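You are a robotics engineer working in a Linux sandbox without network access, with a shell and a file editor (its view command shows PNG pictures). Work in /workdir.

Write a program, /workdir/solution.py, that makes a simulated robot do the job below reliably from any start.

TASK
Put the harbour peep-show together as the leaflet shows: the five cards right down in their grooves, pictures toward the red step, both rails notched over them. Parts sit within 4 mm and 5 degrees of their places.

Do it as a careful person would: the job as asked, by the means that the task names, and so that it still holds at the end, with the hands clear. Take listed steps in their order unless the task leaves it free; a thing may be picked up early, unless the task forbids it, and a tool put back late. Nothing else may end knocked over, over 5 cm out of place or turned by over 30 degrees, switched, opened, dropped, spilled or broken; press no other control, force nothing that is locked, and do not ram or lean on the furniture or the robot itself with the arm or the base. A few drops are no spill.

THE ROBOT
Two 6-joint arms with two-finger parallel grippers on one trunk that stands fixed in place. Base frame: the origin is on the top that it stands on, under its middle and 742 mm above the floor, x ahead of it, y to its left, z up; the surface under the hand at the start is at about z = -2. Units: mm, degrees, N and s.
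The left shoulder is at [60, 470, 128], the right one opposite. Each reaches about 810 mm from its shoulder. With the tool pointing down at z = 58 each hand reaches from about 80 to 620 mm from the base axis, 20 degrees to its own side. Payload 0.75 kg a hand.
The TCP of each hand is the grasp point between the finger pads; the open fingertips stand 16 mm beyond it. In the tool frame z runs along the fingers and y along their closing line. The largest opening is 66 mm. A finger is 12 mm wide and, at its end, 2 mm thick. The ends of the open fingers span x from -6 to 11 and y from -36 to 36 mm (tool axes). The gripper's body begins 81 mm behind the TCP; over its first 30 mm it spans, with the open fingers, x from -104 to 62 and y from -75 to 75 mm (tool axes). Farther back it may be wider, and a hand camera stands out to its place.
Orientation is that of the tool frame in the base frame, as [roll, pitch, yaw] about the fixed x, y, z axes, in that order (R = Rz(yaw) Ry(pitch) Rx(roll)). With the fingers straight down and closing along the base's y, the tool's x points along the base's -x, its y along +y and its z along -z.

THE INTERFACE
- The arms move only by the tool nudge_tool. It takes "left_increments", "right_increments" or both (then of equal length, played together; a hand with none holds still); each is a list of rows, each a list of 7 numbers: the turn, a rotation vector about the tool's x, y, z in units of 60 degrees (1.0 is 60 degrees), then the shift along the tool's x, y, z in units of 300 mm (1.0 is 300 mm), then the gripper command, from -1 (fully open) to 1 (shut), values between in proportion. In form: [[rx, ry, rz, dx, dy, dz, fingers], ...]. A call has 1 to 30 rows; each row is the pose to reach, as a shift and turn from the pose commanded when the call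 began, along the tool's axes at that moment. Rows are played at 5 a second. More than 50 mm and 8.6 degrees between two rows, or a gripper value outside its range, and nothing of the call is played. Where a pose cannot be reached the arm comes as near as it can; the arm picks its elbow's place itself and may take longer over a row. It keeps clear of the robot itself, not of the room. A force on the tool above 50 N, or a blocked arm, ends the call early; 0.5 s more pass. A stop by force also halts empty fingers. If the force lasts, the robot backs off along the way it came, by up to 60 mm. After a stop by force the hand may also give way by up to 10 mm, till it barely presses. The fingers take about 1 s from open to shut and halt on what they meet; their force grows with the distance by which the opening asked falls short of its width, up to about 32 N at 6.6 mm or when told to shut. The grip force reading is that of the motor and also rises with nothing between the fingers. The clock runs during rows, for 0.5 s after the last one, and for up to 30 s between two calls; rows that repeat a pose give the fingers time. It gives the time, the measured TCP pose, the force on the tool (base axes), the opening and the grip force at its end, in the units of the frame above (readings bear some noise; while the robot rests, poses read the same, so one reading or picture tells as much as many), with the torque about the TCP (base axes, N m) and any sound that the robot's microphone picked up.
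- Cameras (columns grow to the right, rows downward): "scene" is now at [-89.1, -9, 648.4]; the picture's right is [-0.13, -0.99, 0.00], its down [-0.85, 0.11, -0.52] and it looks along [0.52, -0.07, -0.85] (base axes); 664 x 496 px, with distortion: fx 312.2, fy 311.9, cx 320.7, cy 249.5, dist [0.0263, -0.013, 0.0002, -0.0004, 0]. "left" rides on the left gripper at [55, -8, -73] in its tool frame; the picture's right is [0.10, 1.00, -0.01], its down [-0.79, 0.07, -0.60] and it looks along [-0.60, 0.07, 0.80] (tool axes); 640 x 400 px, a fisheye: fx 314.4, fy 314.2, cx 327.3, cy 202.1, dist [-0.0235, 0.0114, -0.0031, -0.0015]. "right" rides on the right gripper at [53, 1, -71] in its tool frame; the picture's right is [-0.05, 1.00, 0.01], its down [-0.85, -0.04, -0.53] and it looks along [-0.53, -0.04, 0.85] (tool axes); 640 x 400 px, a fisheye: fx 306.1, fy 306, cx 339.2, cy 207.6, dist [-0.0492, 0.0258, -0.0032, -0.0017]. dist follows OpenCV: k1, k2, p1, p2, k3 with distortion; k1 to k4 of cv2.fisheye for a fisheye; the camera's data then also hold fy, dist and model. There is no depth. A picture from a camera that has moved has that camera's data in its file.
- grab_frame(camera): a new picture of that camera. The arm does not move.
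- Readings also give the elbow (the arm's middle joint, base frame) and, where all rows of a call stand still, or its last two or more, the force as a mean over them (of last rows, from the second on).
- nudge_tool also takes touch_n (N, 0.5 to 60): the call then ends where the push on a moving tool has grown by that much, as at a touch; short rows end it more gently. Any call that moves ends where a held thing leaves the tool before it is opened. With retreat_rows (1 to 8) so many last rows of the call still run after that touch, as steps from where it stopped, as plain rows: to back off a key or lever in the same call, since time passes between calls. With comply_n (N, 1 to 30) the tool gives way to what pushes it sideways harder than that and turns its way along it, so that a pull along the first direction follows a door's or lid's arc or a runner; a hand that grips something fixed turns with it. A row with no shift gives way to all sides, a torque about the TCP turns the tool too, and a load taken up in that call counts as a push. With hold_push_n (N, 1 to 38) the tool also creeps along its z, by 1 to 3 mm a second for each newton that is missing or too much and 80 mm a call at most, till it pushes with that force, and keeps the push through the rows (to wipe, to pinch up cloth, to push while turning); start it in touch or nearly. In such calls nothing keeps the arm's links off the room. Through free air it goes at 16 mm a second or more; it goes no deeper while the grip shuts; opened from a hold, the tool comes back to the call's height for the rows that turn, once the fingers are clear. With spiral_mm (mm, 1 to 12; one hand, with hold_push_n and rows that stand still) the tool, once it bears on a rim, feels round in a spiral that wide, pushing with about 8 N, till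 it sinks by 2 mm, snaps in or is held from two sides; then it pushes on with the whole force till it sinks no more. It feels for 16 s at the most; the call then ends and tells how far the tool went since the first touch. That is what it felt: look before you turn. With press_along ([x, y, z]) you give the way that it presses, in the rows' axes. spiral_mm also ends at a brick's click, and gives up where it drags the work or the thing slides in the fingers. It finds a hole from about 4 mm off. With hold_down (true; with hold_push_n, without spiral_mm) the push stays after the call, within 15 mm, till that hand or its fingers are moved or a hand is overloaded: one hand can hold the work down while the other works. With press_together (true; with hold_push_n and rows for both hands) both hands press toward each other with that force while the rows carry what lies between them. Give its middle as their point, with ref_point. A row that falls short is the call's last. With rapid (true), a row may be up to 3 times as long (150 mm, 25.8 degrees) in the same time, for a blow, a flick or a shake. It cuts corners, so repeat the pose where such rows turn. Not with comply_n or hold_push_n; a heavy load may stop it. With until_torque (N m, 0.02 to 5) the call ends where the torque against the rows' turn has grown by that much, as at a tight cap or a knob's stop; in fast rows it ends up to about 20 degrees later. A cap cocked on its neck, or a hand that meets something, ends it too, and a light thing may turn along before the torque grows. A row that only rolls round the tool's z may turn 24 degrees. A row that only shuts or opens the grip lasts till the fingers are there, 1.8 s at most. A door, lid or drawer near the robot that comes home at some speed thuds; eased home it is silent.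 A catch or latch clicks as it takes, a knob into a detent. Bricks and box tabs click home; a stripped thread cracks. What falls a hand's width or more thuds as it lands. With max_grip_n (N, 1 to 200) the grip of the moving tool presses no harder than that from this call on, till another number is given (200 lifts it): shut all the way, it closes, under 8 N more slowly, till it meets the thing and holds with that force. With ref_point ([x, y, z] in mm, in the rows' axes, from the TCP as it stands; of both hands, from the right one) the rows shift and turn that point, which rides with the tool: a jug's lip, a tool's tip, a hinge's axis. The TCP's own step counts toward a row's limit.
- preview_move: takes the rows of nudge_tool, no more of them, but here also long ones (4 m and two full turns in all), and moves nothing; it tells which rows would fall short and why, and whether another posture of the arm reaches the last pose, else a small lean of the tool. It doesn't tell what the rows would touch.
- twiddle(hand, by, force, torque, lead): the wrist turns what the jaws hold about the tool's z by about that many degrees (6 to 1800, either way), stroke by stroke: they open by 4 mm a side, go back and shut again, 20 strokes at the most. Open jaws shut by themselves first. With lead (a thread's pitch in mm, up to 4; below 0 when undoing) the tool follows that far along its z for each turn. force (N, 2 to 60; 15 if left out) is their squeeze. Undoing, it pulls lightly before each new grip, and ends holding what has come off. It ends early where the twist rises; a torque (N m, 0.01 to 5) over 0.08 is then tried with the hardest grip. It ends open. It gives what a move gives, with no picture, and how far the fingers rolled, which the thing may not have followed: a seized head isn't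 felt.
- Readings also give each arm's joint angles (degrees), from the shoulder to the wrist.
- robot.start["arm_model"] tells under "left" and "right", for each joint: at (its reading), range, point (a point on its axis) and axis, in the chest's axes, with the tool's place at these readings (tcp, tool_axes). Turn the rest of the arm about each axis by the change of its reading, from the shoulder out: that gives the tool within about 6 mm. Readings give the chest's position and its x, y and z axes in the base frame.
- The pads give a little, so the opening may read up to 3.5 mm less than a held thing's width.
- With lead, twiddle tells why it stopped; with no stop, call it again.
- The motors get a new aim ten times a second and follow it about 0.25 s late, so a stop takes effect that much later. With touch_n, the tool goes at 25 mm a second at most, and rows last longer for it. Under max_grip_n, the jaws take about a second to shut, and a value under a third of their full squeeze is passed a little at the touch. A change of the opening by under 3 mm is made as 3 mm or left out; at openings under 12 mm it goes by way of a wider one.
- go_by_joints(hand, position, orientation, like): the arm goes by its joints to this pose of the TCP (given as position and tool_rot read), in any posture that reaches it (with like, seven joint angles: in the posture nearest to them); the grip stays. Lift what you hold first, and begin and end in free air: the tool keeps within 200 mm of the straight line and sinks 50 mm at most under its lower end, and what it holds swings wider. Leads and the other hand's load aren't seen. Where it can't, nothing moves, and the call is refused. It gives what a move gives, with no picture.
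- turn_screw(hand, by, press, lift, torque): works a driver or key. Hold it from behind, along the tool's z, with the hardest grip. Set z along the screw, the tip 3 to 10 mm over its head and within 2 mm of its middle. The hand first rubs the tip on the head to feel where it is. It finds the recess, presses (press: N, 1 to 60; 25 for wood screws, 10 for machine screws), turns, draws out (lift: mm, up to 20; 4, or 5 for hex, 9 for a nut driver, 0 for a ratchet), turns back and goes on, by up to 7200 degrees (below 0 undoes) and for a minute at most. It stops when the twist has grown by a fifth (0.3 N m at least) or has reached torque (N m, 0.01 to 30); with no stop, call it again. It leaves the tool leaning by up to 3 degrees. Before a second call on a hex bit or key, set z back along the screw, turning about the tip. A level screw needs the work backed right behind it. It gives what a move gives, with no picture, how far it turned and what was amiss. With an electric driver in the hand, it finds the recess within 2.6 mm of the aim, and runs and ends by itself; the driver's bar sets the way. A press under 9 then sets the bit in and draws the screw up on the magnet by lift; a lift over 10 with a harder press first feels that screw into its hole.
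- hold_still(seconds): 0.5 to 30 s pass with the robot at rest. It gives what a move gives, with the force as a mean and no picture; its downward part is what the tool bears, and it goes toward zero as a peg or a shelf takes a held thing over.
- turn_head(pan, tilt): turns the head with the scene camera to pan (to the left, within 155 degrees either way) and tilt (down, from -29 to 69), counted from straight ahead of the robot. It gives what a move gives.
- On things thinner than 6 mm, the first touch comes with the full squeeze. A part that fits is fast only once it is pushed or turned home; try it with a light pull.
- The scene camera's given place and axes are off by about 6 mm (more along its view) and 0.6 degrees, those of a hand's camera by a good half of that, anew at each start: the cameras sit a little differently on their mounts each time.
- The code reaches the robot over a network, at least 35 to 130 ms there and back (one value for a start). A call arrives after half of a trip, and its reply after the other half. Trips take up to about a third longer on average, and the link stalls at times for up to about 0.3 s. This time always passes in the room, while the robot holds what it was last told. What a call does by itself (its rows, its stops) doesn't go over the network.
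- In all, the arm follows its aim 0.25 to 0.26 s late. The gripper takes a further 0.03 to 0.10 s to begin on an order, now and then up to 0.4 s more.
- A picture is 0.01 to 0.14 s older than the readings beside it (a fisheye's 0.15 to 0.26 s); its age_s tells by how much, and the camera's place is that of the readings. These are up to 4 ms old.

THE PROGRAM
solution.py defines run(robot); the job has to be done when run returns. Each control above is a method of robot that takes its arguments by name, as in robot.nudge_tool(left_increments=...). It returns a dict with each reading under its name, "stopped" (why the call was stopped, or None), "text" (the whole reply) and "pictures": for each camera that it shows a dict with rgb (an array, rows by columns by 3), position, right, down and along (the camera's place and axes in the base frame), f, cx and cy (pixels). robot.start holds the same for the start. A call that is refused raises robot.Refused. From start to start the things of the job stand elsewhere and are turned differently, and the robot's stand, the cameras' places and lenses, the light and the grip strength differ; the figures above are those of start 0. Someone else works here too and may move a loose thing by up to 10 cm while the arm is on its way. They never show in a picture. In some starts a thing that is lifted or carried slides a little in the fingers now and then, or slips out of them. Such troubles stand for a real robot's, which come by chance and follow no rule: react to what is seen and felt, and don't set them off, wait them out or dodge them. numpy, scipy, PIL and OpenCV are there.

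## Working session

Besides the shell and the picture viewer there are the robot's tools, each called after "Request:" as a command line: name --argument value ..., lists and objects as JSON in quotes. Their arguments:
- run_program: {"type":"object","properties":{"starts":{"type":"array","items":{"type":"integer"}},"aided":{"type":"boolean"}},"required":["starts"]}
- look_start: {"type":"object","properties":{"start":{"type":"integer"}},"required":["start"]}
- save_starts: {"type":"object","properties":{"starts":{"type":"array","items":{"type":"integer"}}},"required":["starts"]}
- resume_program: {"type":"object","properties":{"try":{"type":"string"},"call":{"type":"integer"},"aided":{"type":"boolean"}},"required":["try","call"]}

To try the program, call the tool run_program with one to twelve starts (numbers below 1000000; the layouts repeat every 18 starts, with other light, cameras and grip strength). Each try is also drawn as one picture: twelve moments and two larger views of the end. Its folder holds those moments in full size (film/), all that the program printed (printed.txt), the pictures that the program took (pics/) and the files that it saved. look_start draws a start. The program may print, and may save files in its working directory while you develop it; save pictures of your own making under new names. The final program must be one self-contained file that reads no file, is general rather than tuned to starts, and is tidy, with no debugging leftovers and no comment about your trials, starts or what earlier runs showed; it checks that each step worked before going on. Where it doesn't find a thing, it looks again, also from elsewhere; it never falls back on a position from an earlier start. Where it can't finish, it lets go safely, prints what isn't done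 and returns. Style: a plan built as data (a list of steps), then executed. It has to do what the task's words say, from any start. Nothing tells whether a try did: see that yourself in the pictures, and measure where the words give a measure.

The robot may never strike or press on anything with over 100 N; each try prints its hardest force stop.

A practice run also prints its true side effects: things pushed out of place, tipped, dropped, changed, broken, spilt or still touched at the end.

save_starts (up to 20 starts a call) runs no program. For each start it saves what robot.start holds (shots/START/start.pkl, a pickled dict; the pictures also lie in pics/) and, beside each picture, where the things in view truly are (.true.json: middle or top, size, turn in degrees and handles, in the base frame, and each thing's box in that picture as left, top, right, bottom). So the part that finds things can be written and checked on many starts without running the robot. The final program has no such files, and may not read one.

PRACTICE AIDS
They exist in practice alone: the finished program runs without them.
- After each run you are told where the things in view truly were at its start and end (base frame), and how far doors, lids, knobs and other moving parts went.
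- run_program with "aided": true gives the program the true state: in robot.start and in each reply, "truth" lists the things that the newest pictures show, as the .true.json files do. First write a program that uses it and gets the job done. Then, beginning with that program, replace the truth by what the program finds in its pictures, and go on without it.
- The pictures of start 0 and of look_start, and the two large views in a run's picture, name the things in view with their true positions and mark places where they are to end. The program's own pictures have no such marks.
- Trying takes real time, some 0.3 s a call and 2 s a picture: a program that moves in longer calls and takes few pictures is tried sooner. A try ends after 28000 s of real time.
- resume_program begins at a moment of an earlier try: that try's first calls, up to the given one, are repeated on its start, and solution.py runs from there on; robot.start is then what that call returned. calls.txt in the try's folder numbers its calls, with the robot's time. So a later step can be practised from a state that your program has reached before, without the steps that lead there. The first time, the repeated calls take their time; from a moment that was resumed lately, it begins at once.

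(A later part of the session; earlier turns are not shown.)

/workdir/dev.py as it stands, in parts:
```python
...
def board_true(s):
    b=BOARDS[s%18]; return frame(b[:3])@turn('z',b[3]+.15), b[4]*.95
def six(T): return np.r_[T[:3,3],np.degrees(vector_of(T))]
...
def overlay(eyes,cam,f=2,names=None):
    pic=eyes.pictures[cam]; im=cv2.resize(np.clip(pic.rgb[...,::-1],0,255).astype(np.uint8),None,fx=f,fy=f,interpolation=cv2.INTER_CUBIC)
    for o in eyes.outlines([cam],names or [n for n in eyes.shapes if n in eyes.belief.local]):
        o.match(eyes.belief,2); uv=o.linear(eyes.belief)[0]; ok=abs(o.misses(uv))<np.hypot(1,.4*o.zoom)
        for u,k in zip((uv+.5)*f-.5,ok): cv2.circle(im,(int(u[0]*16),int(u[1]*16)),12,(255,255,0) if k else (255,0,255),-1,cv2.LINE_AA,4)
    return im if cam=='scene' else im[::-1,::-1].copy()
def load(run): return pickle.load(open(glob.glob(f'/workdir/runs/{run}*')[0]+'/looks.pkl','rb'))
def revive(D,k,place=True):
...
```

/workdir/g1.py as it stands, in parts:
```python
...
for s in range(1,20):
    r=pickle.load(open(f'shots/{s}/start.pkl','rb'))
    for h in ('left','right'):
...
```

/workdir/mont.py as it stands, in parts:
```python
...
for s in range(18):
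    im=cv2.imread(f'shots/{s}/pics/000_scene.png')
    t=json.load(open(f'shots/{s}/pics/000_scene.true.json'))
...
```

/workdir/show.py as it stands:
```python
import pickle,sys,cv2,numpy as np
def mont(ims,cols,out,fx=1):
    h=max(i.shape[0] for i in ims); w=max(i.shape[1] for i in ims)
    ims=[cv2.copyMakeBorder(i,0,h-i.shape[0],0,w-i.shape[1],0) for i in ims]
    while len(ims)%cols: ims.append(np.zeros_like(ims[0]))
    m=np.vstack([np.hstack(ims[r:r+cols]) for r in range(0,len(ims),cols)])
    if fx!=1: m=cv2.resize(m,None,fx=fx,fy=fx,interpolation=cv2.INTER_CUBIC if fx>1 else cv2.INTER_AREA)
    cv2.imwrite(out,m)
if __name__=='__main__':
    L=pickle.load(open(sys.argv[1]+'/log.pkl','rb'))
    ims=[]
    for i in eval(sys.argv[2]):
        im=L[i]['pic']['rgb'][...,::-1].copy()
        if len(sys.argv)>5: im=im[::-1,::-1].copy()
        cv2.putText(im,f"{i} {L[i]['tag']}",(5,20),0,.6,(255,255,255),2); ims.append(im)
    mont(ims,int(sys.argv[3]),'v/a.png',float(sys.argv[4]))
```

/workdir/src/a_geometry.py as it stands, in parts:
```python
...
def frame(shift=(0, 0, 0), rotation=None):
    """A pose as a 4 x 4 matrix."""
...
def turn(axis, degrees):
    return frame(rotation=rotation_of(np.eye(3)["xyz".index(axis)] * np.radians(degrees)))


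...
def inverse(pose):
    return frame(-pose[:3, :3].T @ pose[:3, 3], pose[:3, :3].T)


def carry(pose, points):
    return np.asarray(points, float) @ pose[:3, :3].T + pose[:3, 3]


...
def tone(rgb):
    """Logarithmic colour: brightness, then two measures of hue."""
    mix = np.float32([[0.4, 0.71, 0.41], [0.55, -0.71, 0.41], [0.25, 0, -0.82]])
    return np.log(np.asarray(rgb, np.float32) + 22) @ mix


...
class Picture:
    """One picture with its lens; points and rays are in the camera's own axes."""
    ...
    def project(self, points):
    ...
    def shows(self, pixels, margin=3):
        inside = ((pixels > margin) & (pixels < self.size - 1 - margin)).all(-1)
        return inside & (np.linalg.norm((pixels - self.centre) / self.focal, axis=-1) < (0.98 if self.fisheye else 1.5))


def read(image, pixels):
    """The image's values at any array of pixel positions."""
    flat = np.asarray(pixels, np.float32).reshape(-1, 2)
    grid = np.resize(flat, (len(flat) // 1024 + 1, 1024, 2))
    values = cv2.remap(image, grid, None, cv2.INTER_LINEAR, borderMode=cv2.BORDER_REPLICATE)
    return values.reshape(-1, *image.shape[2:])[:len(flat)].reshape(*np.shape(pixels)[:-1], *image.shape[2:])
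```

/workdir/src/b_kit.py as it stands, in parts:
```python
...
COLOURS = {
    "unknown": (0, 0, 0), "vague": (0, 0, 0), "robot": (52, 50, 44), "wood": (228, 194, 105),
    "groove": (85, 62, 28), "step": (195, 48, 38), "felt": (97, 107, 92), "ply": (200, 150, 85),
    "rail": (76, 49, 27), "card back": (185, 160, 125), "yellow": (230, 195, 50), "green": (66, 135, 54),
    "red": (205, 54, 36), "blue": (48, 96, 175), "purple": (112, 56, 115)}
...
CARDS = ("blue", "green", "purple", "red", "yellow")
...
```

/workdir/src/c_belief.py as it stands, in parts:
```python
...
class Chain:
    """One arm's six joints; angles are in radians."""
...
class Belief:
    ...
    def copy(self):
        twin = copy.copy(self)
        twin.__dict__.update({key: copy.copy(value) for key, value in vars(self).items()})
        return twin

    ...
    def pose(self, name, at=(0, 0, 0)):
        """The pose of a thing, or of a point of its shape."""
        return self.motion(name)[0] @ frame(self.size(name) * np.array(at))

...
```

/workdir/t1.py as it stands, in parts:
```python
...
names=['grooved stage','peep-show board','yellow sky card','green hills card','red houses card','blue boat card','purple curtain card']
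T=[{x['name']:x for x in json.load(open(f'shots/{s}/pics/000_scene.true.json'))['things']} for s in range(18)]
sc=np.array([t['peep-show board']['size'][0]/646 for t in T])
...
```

View /workdir/start0/pics/000_scene.png

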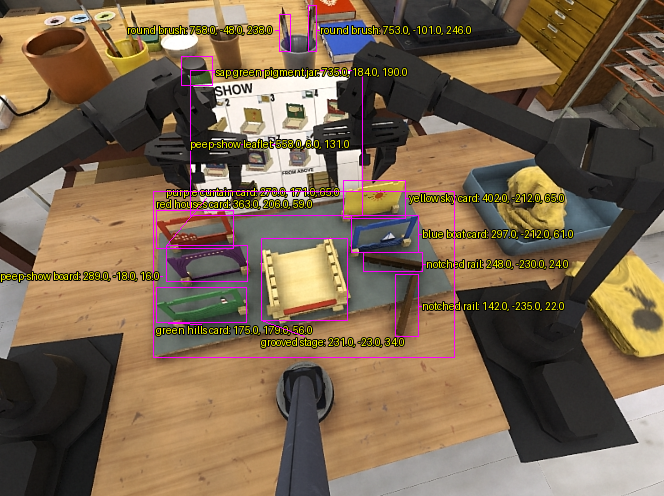

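```bash
cd /workdir && cat > r1.py <<'E'
from dev import *
ims=[]
for s in range(20):
    th=json.load(open(f'shots/{s}/pics/000_scene.true.json'))['things']
    TB,sc=board_true(s)
    out=f'{s:2d} B{TB[:3,3].round(0)} {sc:.2f} '
    for t in th:
        if 'rail' in t['name']:
            c=carry(inverse(TB),t['centre'])/sc
            out+=f" | {np.array(t['centre']).astype(int)} rel{c.round(0).astype(int)} yaw{t['yaw']:.0f} tilt{t['tilt']} z{t['foot_top_z']}"
    print(out)
    im=cv2.imread(f'shots/{s}/pics/000_scene.png'); st=pickle.load(open(f'shots/{s}/start.pkl','rb')); p=Picture(st['pictures']['scene'])
    uv=p.project(carry(inverse(p.pose),carry(TB,(-20,-200,0))))
    im=np.asarray(st['pictures']['scene']['rgb'])[...,::-1].copy()
    im=cv2.resize(cv2.getRectSubPix(im,(150,130),tuple(map(float,uv))),None,fx=2,fy=2,interpolation=cv2.INTER_CUBIC); cv2.putText(im,str(s),(5,20),0,.7,(255,255,255),2); ims.append(im)
mont(ims,5,'v/a.png')
E
python3 r1.py
```

```text
 0 B[231. -23.  11.] 0.95  | [ 248 -230   24] rel[  -2 -219   13] yaw-19 tilt0 z[11.0, 37.0] | [ 142 -235   22] rel[-114 -213   11] yaw-117 tilt11 z[-2.0, 46.0]
 1 B[250. -34.   9.] 0.96  | [ 206 -202   22] rel[ -50 -175   13] yaw144 tilt0 z[9.0, 35.0] | [ 108 -237    9] rel[-153 -209    0] yaw-38 tilt0 z[-4.0, 22.0]
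 2 B[261. -77.  11.] 0.96  | [ 210 -298   24] rel[ -34 -233   13] yaw13 tilt0 z[11.0, 37.0] | [  90 -206   11] rel[-166 -148   -1] yaw-59 tilt0 z[-2.0, 24.0]
 3 B[297. -84.  12.] 0.97  | [ 282 -304   25] rel[ -13 -228   13] yaw-179 tilt0 z[12.0, 38.0] | [ 133 -273   12] rel[-167 -198    0] yaw-59 tilt0 z[-1.0, 25.0]
 4 B[274. -35.   9.] 0.93  | [ 240 -246   21] rel[ -14 -230   13] yaw-19 tilt0 z[9.0, 34.0] | [ 131 -208   16] rel[-135 -201    8] yaw47 tilt9 z[-5.0, 37.0]
 5 B[231. -26.   4.] 0.97  | [ 238 -252   17] rel[ -14 -232   14] yaw-6 tilt0 z[4.0, 30.0] | [ 178 -209   17] rel[ -71 -183   14] yaw29 tilt0 z[4.0, 30.0]
 6 B[305. -46.   8.] 0.94  | [ 296 -237   21] rel[  -4 -205   14] yaw177 tilt0 z[8.0, 34.0] | [ 180 -209    9] rel[-129 -178    1] yaw-2 tilt99 z[-5.0, 23.0]
 7 B[289. -50.  11.] 0.93  | [ 302 -238   24] rel[  -6 -203   14] yaw-167 tilt0 z[11.0, 36.0] | [ 218 -254   24] rel[ -98 -211   14] yaw-40 tilt0 z[11.0, 36.0]
 8 B[263. -67.   8.] 0.93  | [ 235 -259   20] rel[  -9 -207   13] yaw176 tilt0 z[8.0, 33.0] | [ 130 -275   17] rel[-119 -236   10] yaw-116 tilt10 z[-6.0, 41.0]
 9 B[218. -14.   4.] 0.96  | [ 212 -239   17] rel[ -24 -233   13] yaw13 tilt0 z[4.0, 30.0] | [  84 -191    4] rel[-153 -172    0] yaw-22 tilt0 z[-9.0, 17.0]
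10 B[261. -61.  13.] 0.94  | [ 225 -273   26] rel[ -17 -227   14] yaw-165 tilt0 z[13.0, 38.0] | [  99 -236   19] rel[-153 -201    6] yaw-125 tilt6 z[0.0, 39.0]
11 B[271. -32.  11.] 0.92  | [ 243 -217   23] rel[ -32 -200   13] yaw3 tilt0 z[11.0, 36.0] | [ 123 -255   10] rel[-163 -239   -1] yaw160 tilt0 z[-2.0, 23.0]
12 B[227. -36.  10.] 0.94  | [ 227 -255   23] rel[ -19 -233   14] yaw-164 tilt0 z[10.0, 35.0] | [ 128 -265   18] rel[-125 -235    8] yaw72 tilt8 z[-3.0, 40.0]
13 B[291. -41.  13.] 0.99  | [ 264 -257   26] rel[  -1 -221   13] yaw160 tilt0 z[13.0, 39.0] | [ 129 -195   20] rel[-144 -174    7] yaw125 tilt6 z[-1.0, 40.0]
14 B[230. -54.   9.] 0.96  | [ 198 -276   22] rel[ -25 -232   13] yaw169 tilt0 z[9.0, 35.0] | [  82 -277   16] rel[-146 -237    7] yaw77 tilt7 z[-5.0, 38.0]
15 B[281. -40.   9.] 0.93  | [ 279 -231   22] rel[   2 -206   14] yaw170 tilt0 z[9.0, 34.0] | [ 142 -234    2] rel[-145 -212   -8] yaw-11 tilt90 z[-4.0, 7.0]
16 B[235.   1.   7.] 0.96  | [ 249 -195   20] rel[   4 -204   13] yaw179 tilt0 z[7.0, 33.0] | [ 166 -171   20] rel[ -81 -174   13] yaw151 tilt0 z[7.0, 33.0]
17 B[265. -33.  10.] 0.99  | [ 282 -250   23] rel[  -4 -220   13] yaw2 tilt0 z[10.0, 37.0] | [ 170 -242   20] rel[-116 -201   10] yaw-115 tilt11 z[-4.0, 45.0]
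18 B[231. -23.  11.] 0.95  | [ 248 -230   24] rel[  -2 -219   13] yaw-19 tilt0 z[11.0, 37.0] | [ 142 -235   22] rel[-114 -213   11] yaw-117 tilt11 z[-2.0, 46.0]
19 B[250. -34.   9.] 0.96  | [ 206 -202   22] rel[ -50 -175   13] yaw144 tilt0 z[9.0, 35.0] | [ 108 -237    9] rel[-153 -209    0] yaw-38 tilt0 z[-4.0, 22.0]
```

View /workdir/v/a.png

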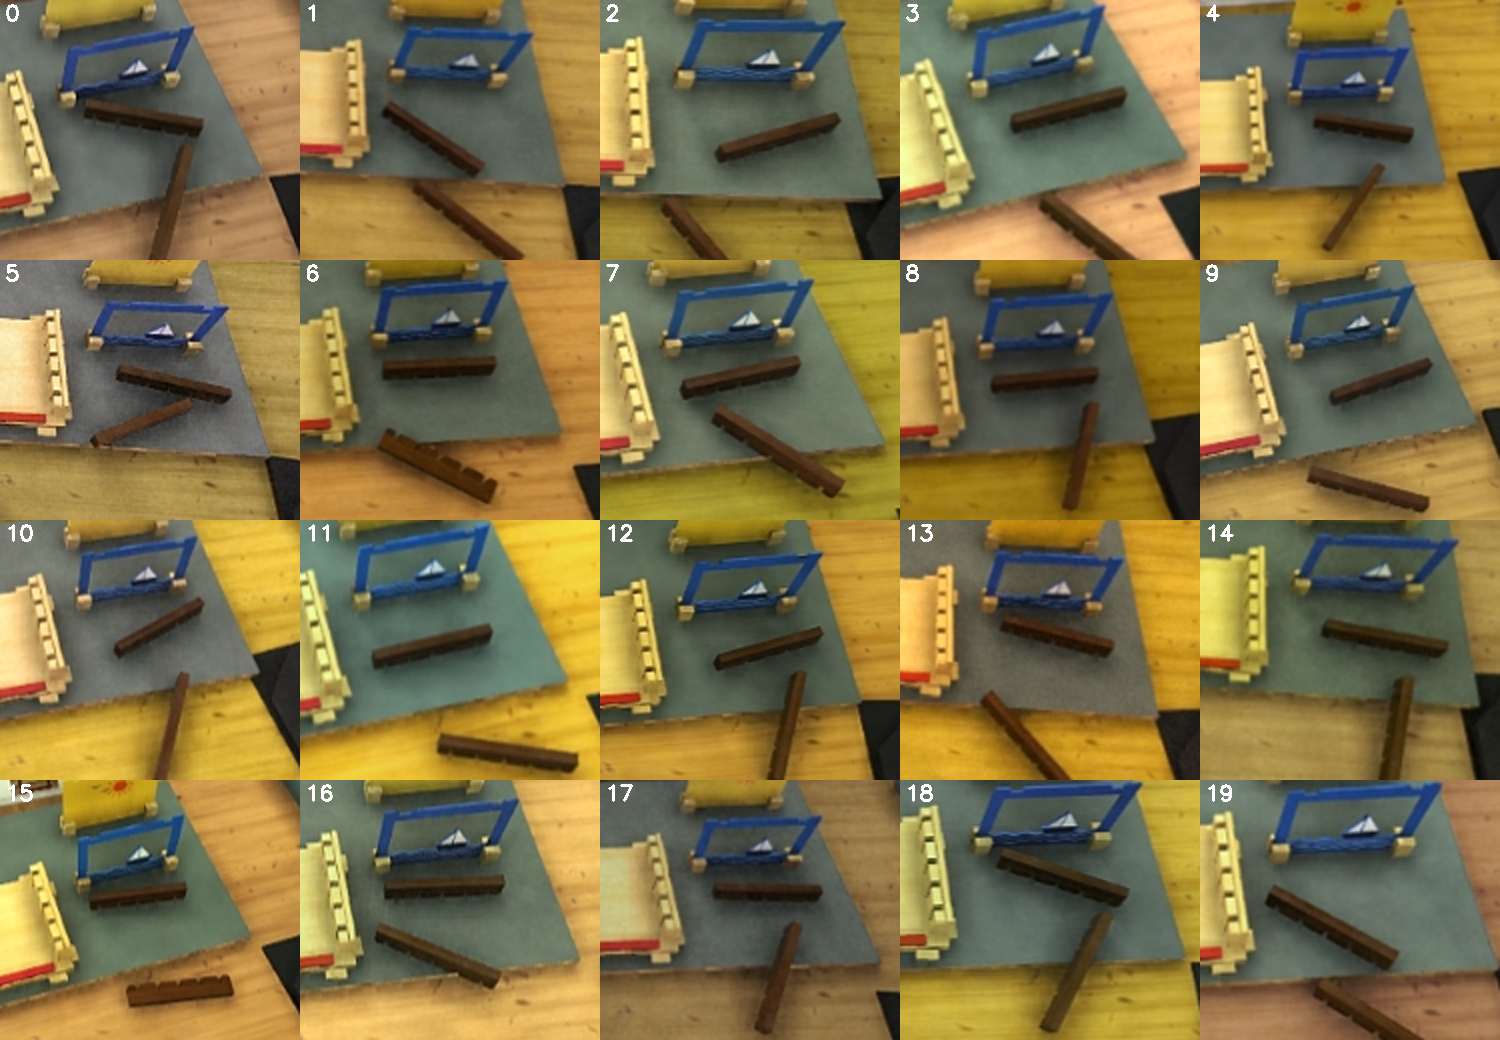

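```bash
cd /workdir && cat > t9.py <<'E'
from dev import *
def rect(p,T,TB,cell=1.):
    S=TB@frame((305,0,118))@turn('y',28)
    Z,Y=np.meshgrid(np.arange(180,-170,-cell),np.arange(310,-310,-cell),indexing='ij'); P=carry(inverse(T)@S,np.stack([0*Y,Y,Z],-1)); uv=p.project(P)
    return (read(p.rgb,uv)*p.shows(uv)[...,None])[...,::-1].astype(np.uint8)
L3=pickle.load(open('runs/003_start0/log.pkl','rb')); TB,s=board_true(0)
print([(i,l['tag']) for i,l in enumerate(L3)])
ims=[]
for r in ('007','008_start2','008_start4','008_start7'):
    E=revive(load(r),1); ims.append(rect(E.pictures['scene'],E.belief.pose('scene camera'),E.belief.pose('board'),0.8))
mont(ims,2,'v/a.png')
for s in range(18):
    th=json.load(open(f'shots/{s}/pics/000_scene.true.json'))['things']; TB,sc=board_true(s)
    st=pickle.load(open(f'shots/{s}/start.pkl','rb'))
    for t in th:
        if 'leaflet' in t['name']: print(s,carry(inverse(TB),t['centre']).round(0),t['size'],round(t['yaw']+90-six(TB)[5]),st['head pan, tilt'])
ch=Chain(st,'left'); print(ch.wrist,np.degrees(ch.limits).T, ch.shoulder)
E
python3 t9.py
```

```text
[(0, ''), (1, 'leaflet'), (2, 'leaflet'), (3, 'leaflet'), (4, 'leaflet'), (5, 'leaflet'), (6, 'leaflet'), (7, 'stage'), (8, 'stage'), (9, 'stage'), (10, 'stage'), (11, 'stage'), (12, 'stage'), (13, '')]
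0 [328.  -2. 120.] [420.0, 193.0, 265.0] -2 [-7.2, 58.4]
1 [326. -25. 120.] [420.0, 193.0, 265.0] 0 [4.5, 60.9]
2 [329.  -0. 120.] [420.0, 193.0, 265.0] 0 [-3.7, 64.5]
3 [329.   1. 119.] [420.0, 193.0, 265.0] 0 [-14.6, 52.8]
4 [325.   7. 119.] [420.0, 193.0, 265.0] 3 [-7.9, 64.8]
5 [336. -25. 119.] [420.0, 193.0, 265.0] 0 [8.0, 55.8]
6 [327.   0. 120.] [420.0, 193.0, 265.0] 0 [-6.2, 56.7]
7 [333.  81. 120.] [420.0, 193.0, 265.0] 0 [-1.1, 52.7]
8 [324.  32. 119.] [420.0, 193.0, 265.0] -1 [-9.7, 64.5]
9 [337.   3. 119.] [420.0, 193.0, 265.0] 0 [-7.4, 59.4]
10 [328.  24. 119.] [420.0, 193.0, 265.0] -1 [-16.2, 56.8]
11 [323. -71. 119.] [420.0, 193.0, 265.0] 0 [-11.5, 51.4]
12 [327.   0. 119.] [420.0, 193.0, 265.0] 0 [-0.5, 68.8]
13 [329.   0. 119.] [420.0, 193.0, 265.0] 0 [-3.8, 59.5]
14 [328.  -1. 119.] [420.0, 193.0, 265.0] 0 [2.6, 66.9]
15 [331. -13. 120.] [420.0, 193.0, 265.0] -2 [-17.4, 57.9]
16 [330. -73. 119.] [420.0, 193.0, 265.0] 1 [-4.0, 59.2]
17 [330.  -0. 119.] [420.0, 193.0, 265.0] -1 [3.9, 50.2]
[  -0.06    0.08 -199.82] [[-175. -104.    2. -175. -105. -175.]
 [ 175.   70.  178.  175.  126.  175.]] [ 60.  469.9 128. ]
```

View /workdir/v/a.png

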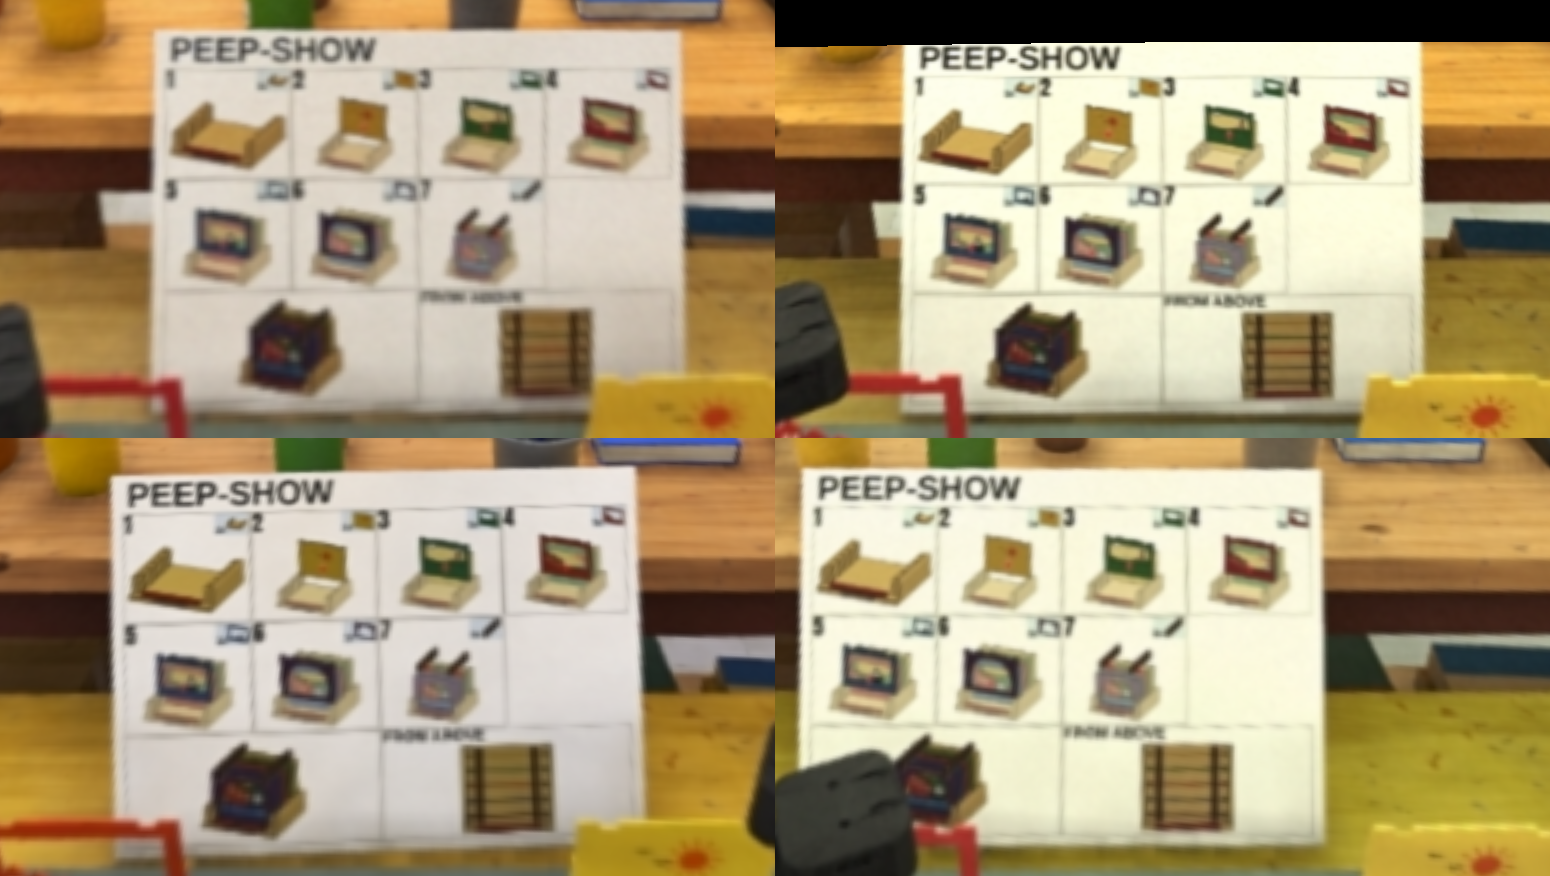

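```bash
cd /workdir && cat > t9.py <<'E'
from dev import *
EASEL=frame((305,0,118))@turn('y',28)
PANELS=((160,72),(260,72),(360,72),(60,162),(160,162))
def inks(p,eye,TB):
    up,left=np.meshgrid(np.arange(220,-220,-1),np.arange(400,-400,-1),indexing='ij')
    uv=p.project(carry(inverse(eye)@TB@EASEL,np.stack([0*up,left,up],-1)))
    tones=read(p.sharp,uv); rgb=read(p.rgb,uv)
    paper=np.float32((rgb.min(2)>0.68*rgb.max(2))&(rgb.max(2)>110))
    paper=np.where(p.shows(uv),paper-.4,0).astype(np.float32)
    fit=cv2.boxFilter(paper,-1,(420,300),anchor=(0,0),borderType=cv2.BORDER_CONSTANT)
    top,lf=np.unravel_index(fit.argmax(),fit.shape)
    out=[];im=rgb[...,::-1].astype(np.uint8).copy()
    for x,y in PANELS:
        w=np.s_[top+y-22:top+y+22,lf+x-28:lf+x+22]
        t=tones[w].reshape(-1,3); o=np.argsort(rgb[w].min(2).ravel())
        out.append(t[o[:400]].mean(0)-t[o[-200:]].mean(0))
        cv2.rectangle(im,(lf+x-28,top+y-22),(lf+x+22,top+y+22),(0,0,255))
    cv2.rectangle(im,(lf,top),(lf+420,top+300),(0,0,255))
    return fit.max(),np.array(out),im
ims=[]
L3=pickle.load(open('runs/003_start0/log.pkl','rb')); TB,s=board_true(0)
V=[(Picture(L3[i]['pic']),Picture(L3[i]['pic']).pose,TB) for i in (1,3)]
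for r in ('007','008_start2','008_start3','008_start4','008_start5','008_start7','008_start8'):
    E=revive(load(r),1); V.append((E.pictures['scene'],E.belief.pose('scene camera'),E.belief.pose('board')))
for v in V:
    f,o,im=inks(*v); ims.append(im)
    ref=tone([COLOURS[c] for c in CARDS])[:,1:]; cost=((o[:,None,1:]-.7*ref)**2).sum(2)
    print(round(f,2),[CARDS[j] for j in linear_sum_assignment(cost)[1]],o[:,1:].round(2).ravel())
print(ref)
mont(ims,3,'v/a.png',.6)
E
python3 t9.py
```

```text
0.2 ['purple', 'green', 'blue', 'red', 'yellow'] [0.07 0.05 0.1  0.11 0.03 0.04 0.16 0.19 0.09 0.31]
0.21 ['green', 'yellow', 'red', 'blue', 'purple'] [ 0.02 -0.05 -0.2   0.18  0.02 -0.02 -0.1  -0.33  0.06 -0.13]
0.41 ['yellow', 'green', 'red', 'blue', 'purple'] [ 0.2   0.71 -0.11  0.32  0.36  0.29  0.05 -0.03  0.07 -0.03]
0.38 ['yellow', 'green', 'red', 'blue', 'purple'] [ 0.19  0.67 -0.16  0.25  0.39  0.31 -0.   -0.08  0.09 -0.07]
0.45 ['yellow', 'green', 'red', 'blue', 'purple'] [ 0.12  0.73 -0.15  0.29  0.29  0.39 -0.   -0.01  0.05  0.01]
0.4 ['yellow', 'green', 'red', 'blue', 'purple'] [ 0.15  0.83 -0.15  0.23  0.34  0.42  0.02 -0.08  0.08 -0.03]
0.43 ['yellow', 'green', 'red', 'blue', 'purple'] [ 0.16  0.68 -0.09  0.24  0.34  0.4   0.07 -0.02  0.11 -0.  ]
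0.38 ['yellow', 'green', 'red', 'blue', 'purple'] [ 0.16  0.62 -0.13  0.27  0.33  0.28  0.01 -0.03  0.07 -0.02]
0.35 ['yellow', 'green', 'red', 'blue', 'purple'] [ 0.18  0.81 -0.14  0.26  0.36  0.36  0.04 -0.05  0.09 -0.06]
[[-0.37 -0.63]
 [-0.41  0.36]
 [ 0.38 -0.24]
 [ 0.78  0.67]
 [ 0.11  0.97]]
```

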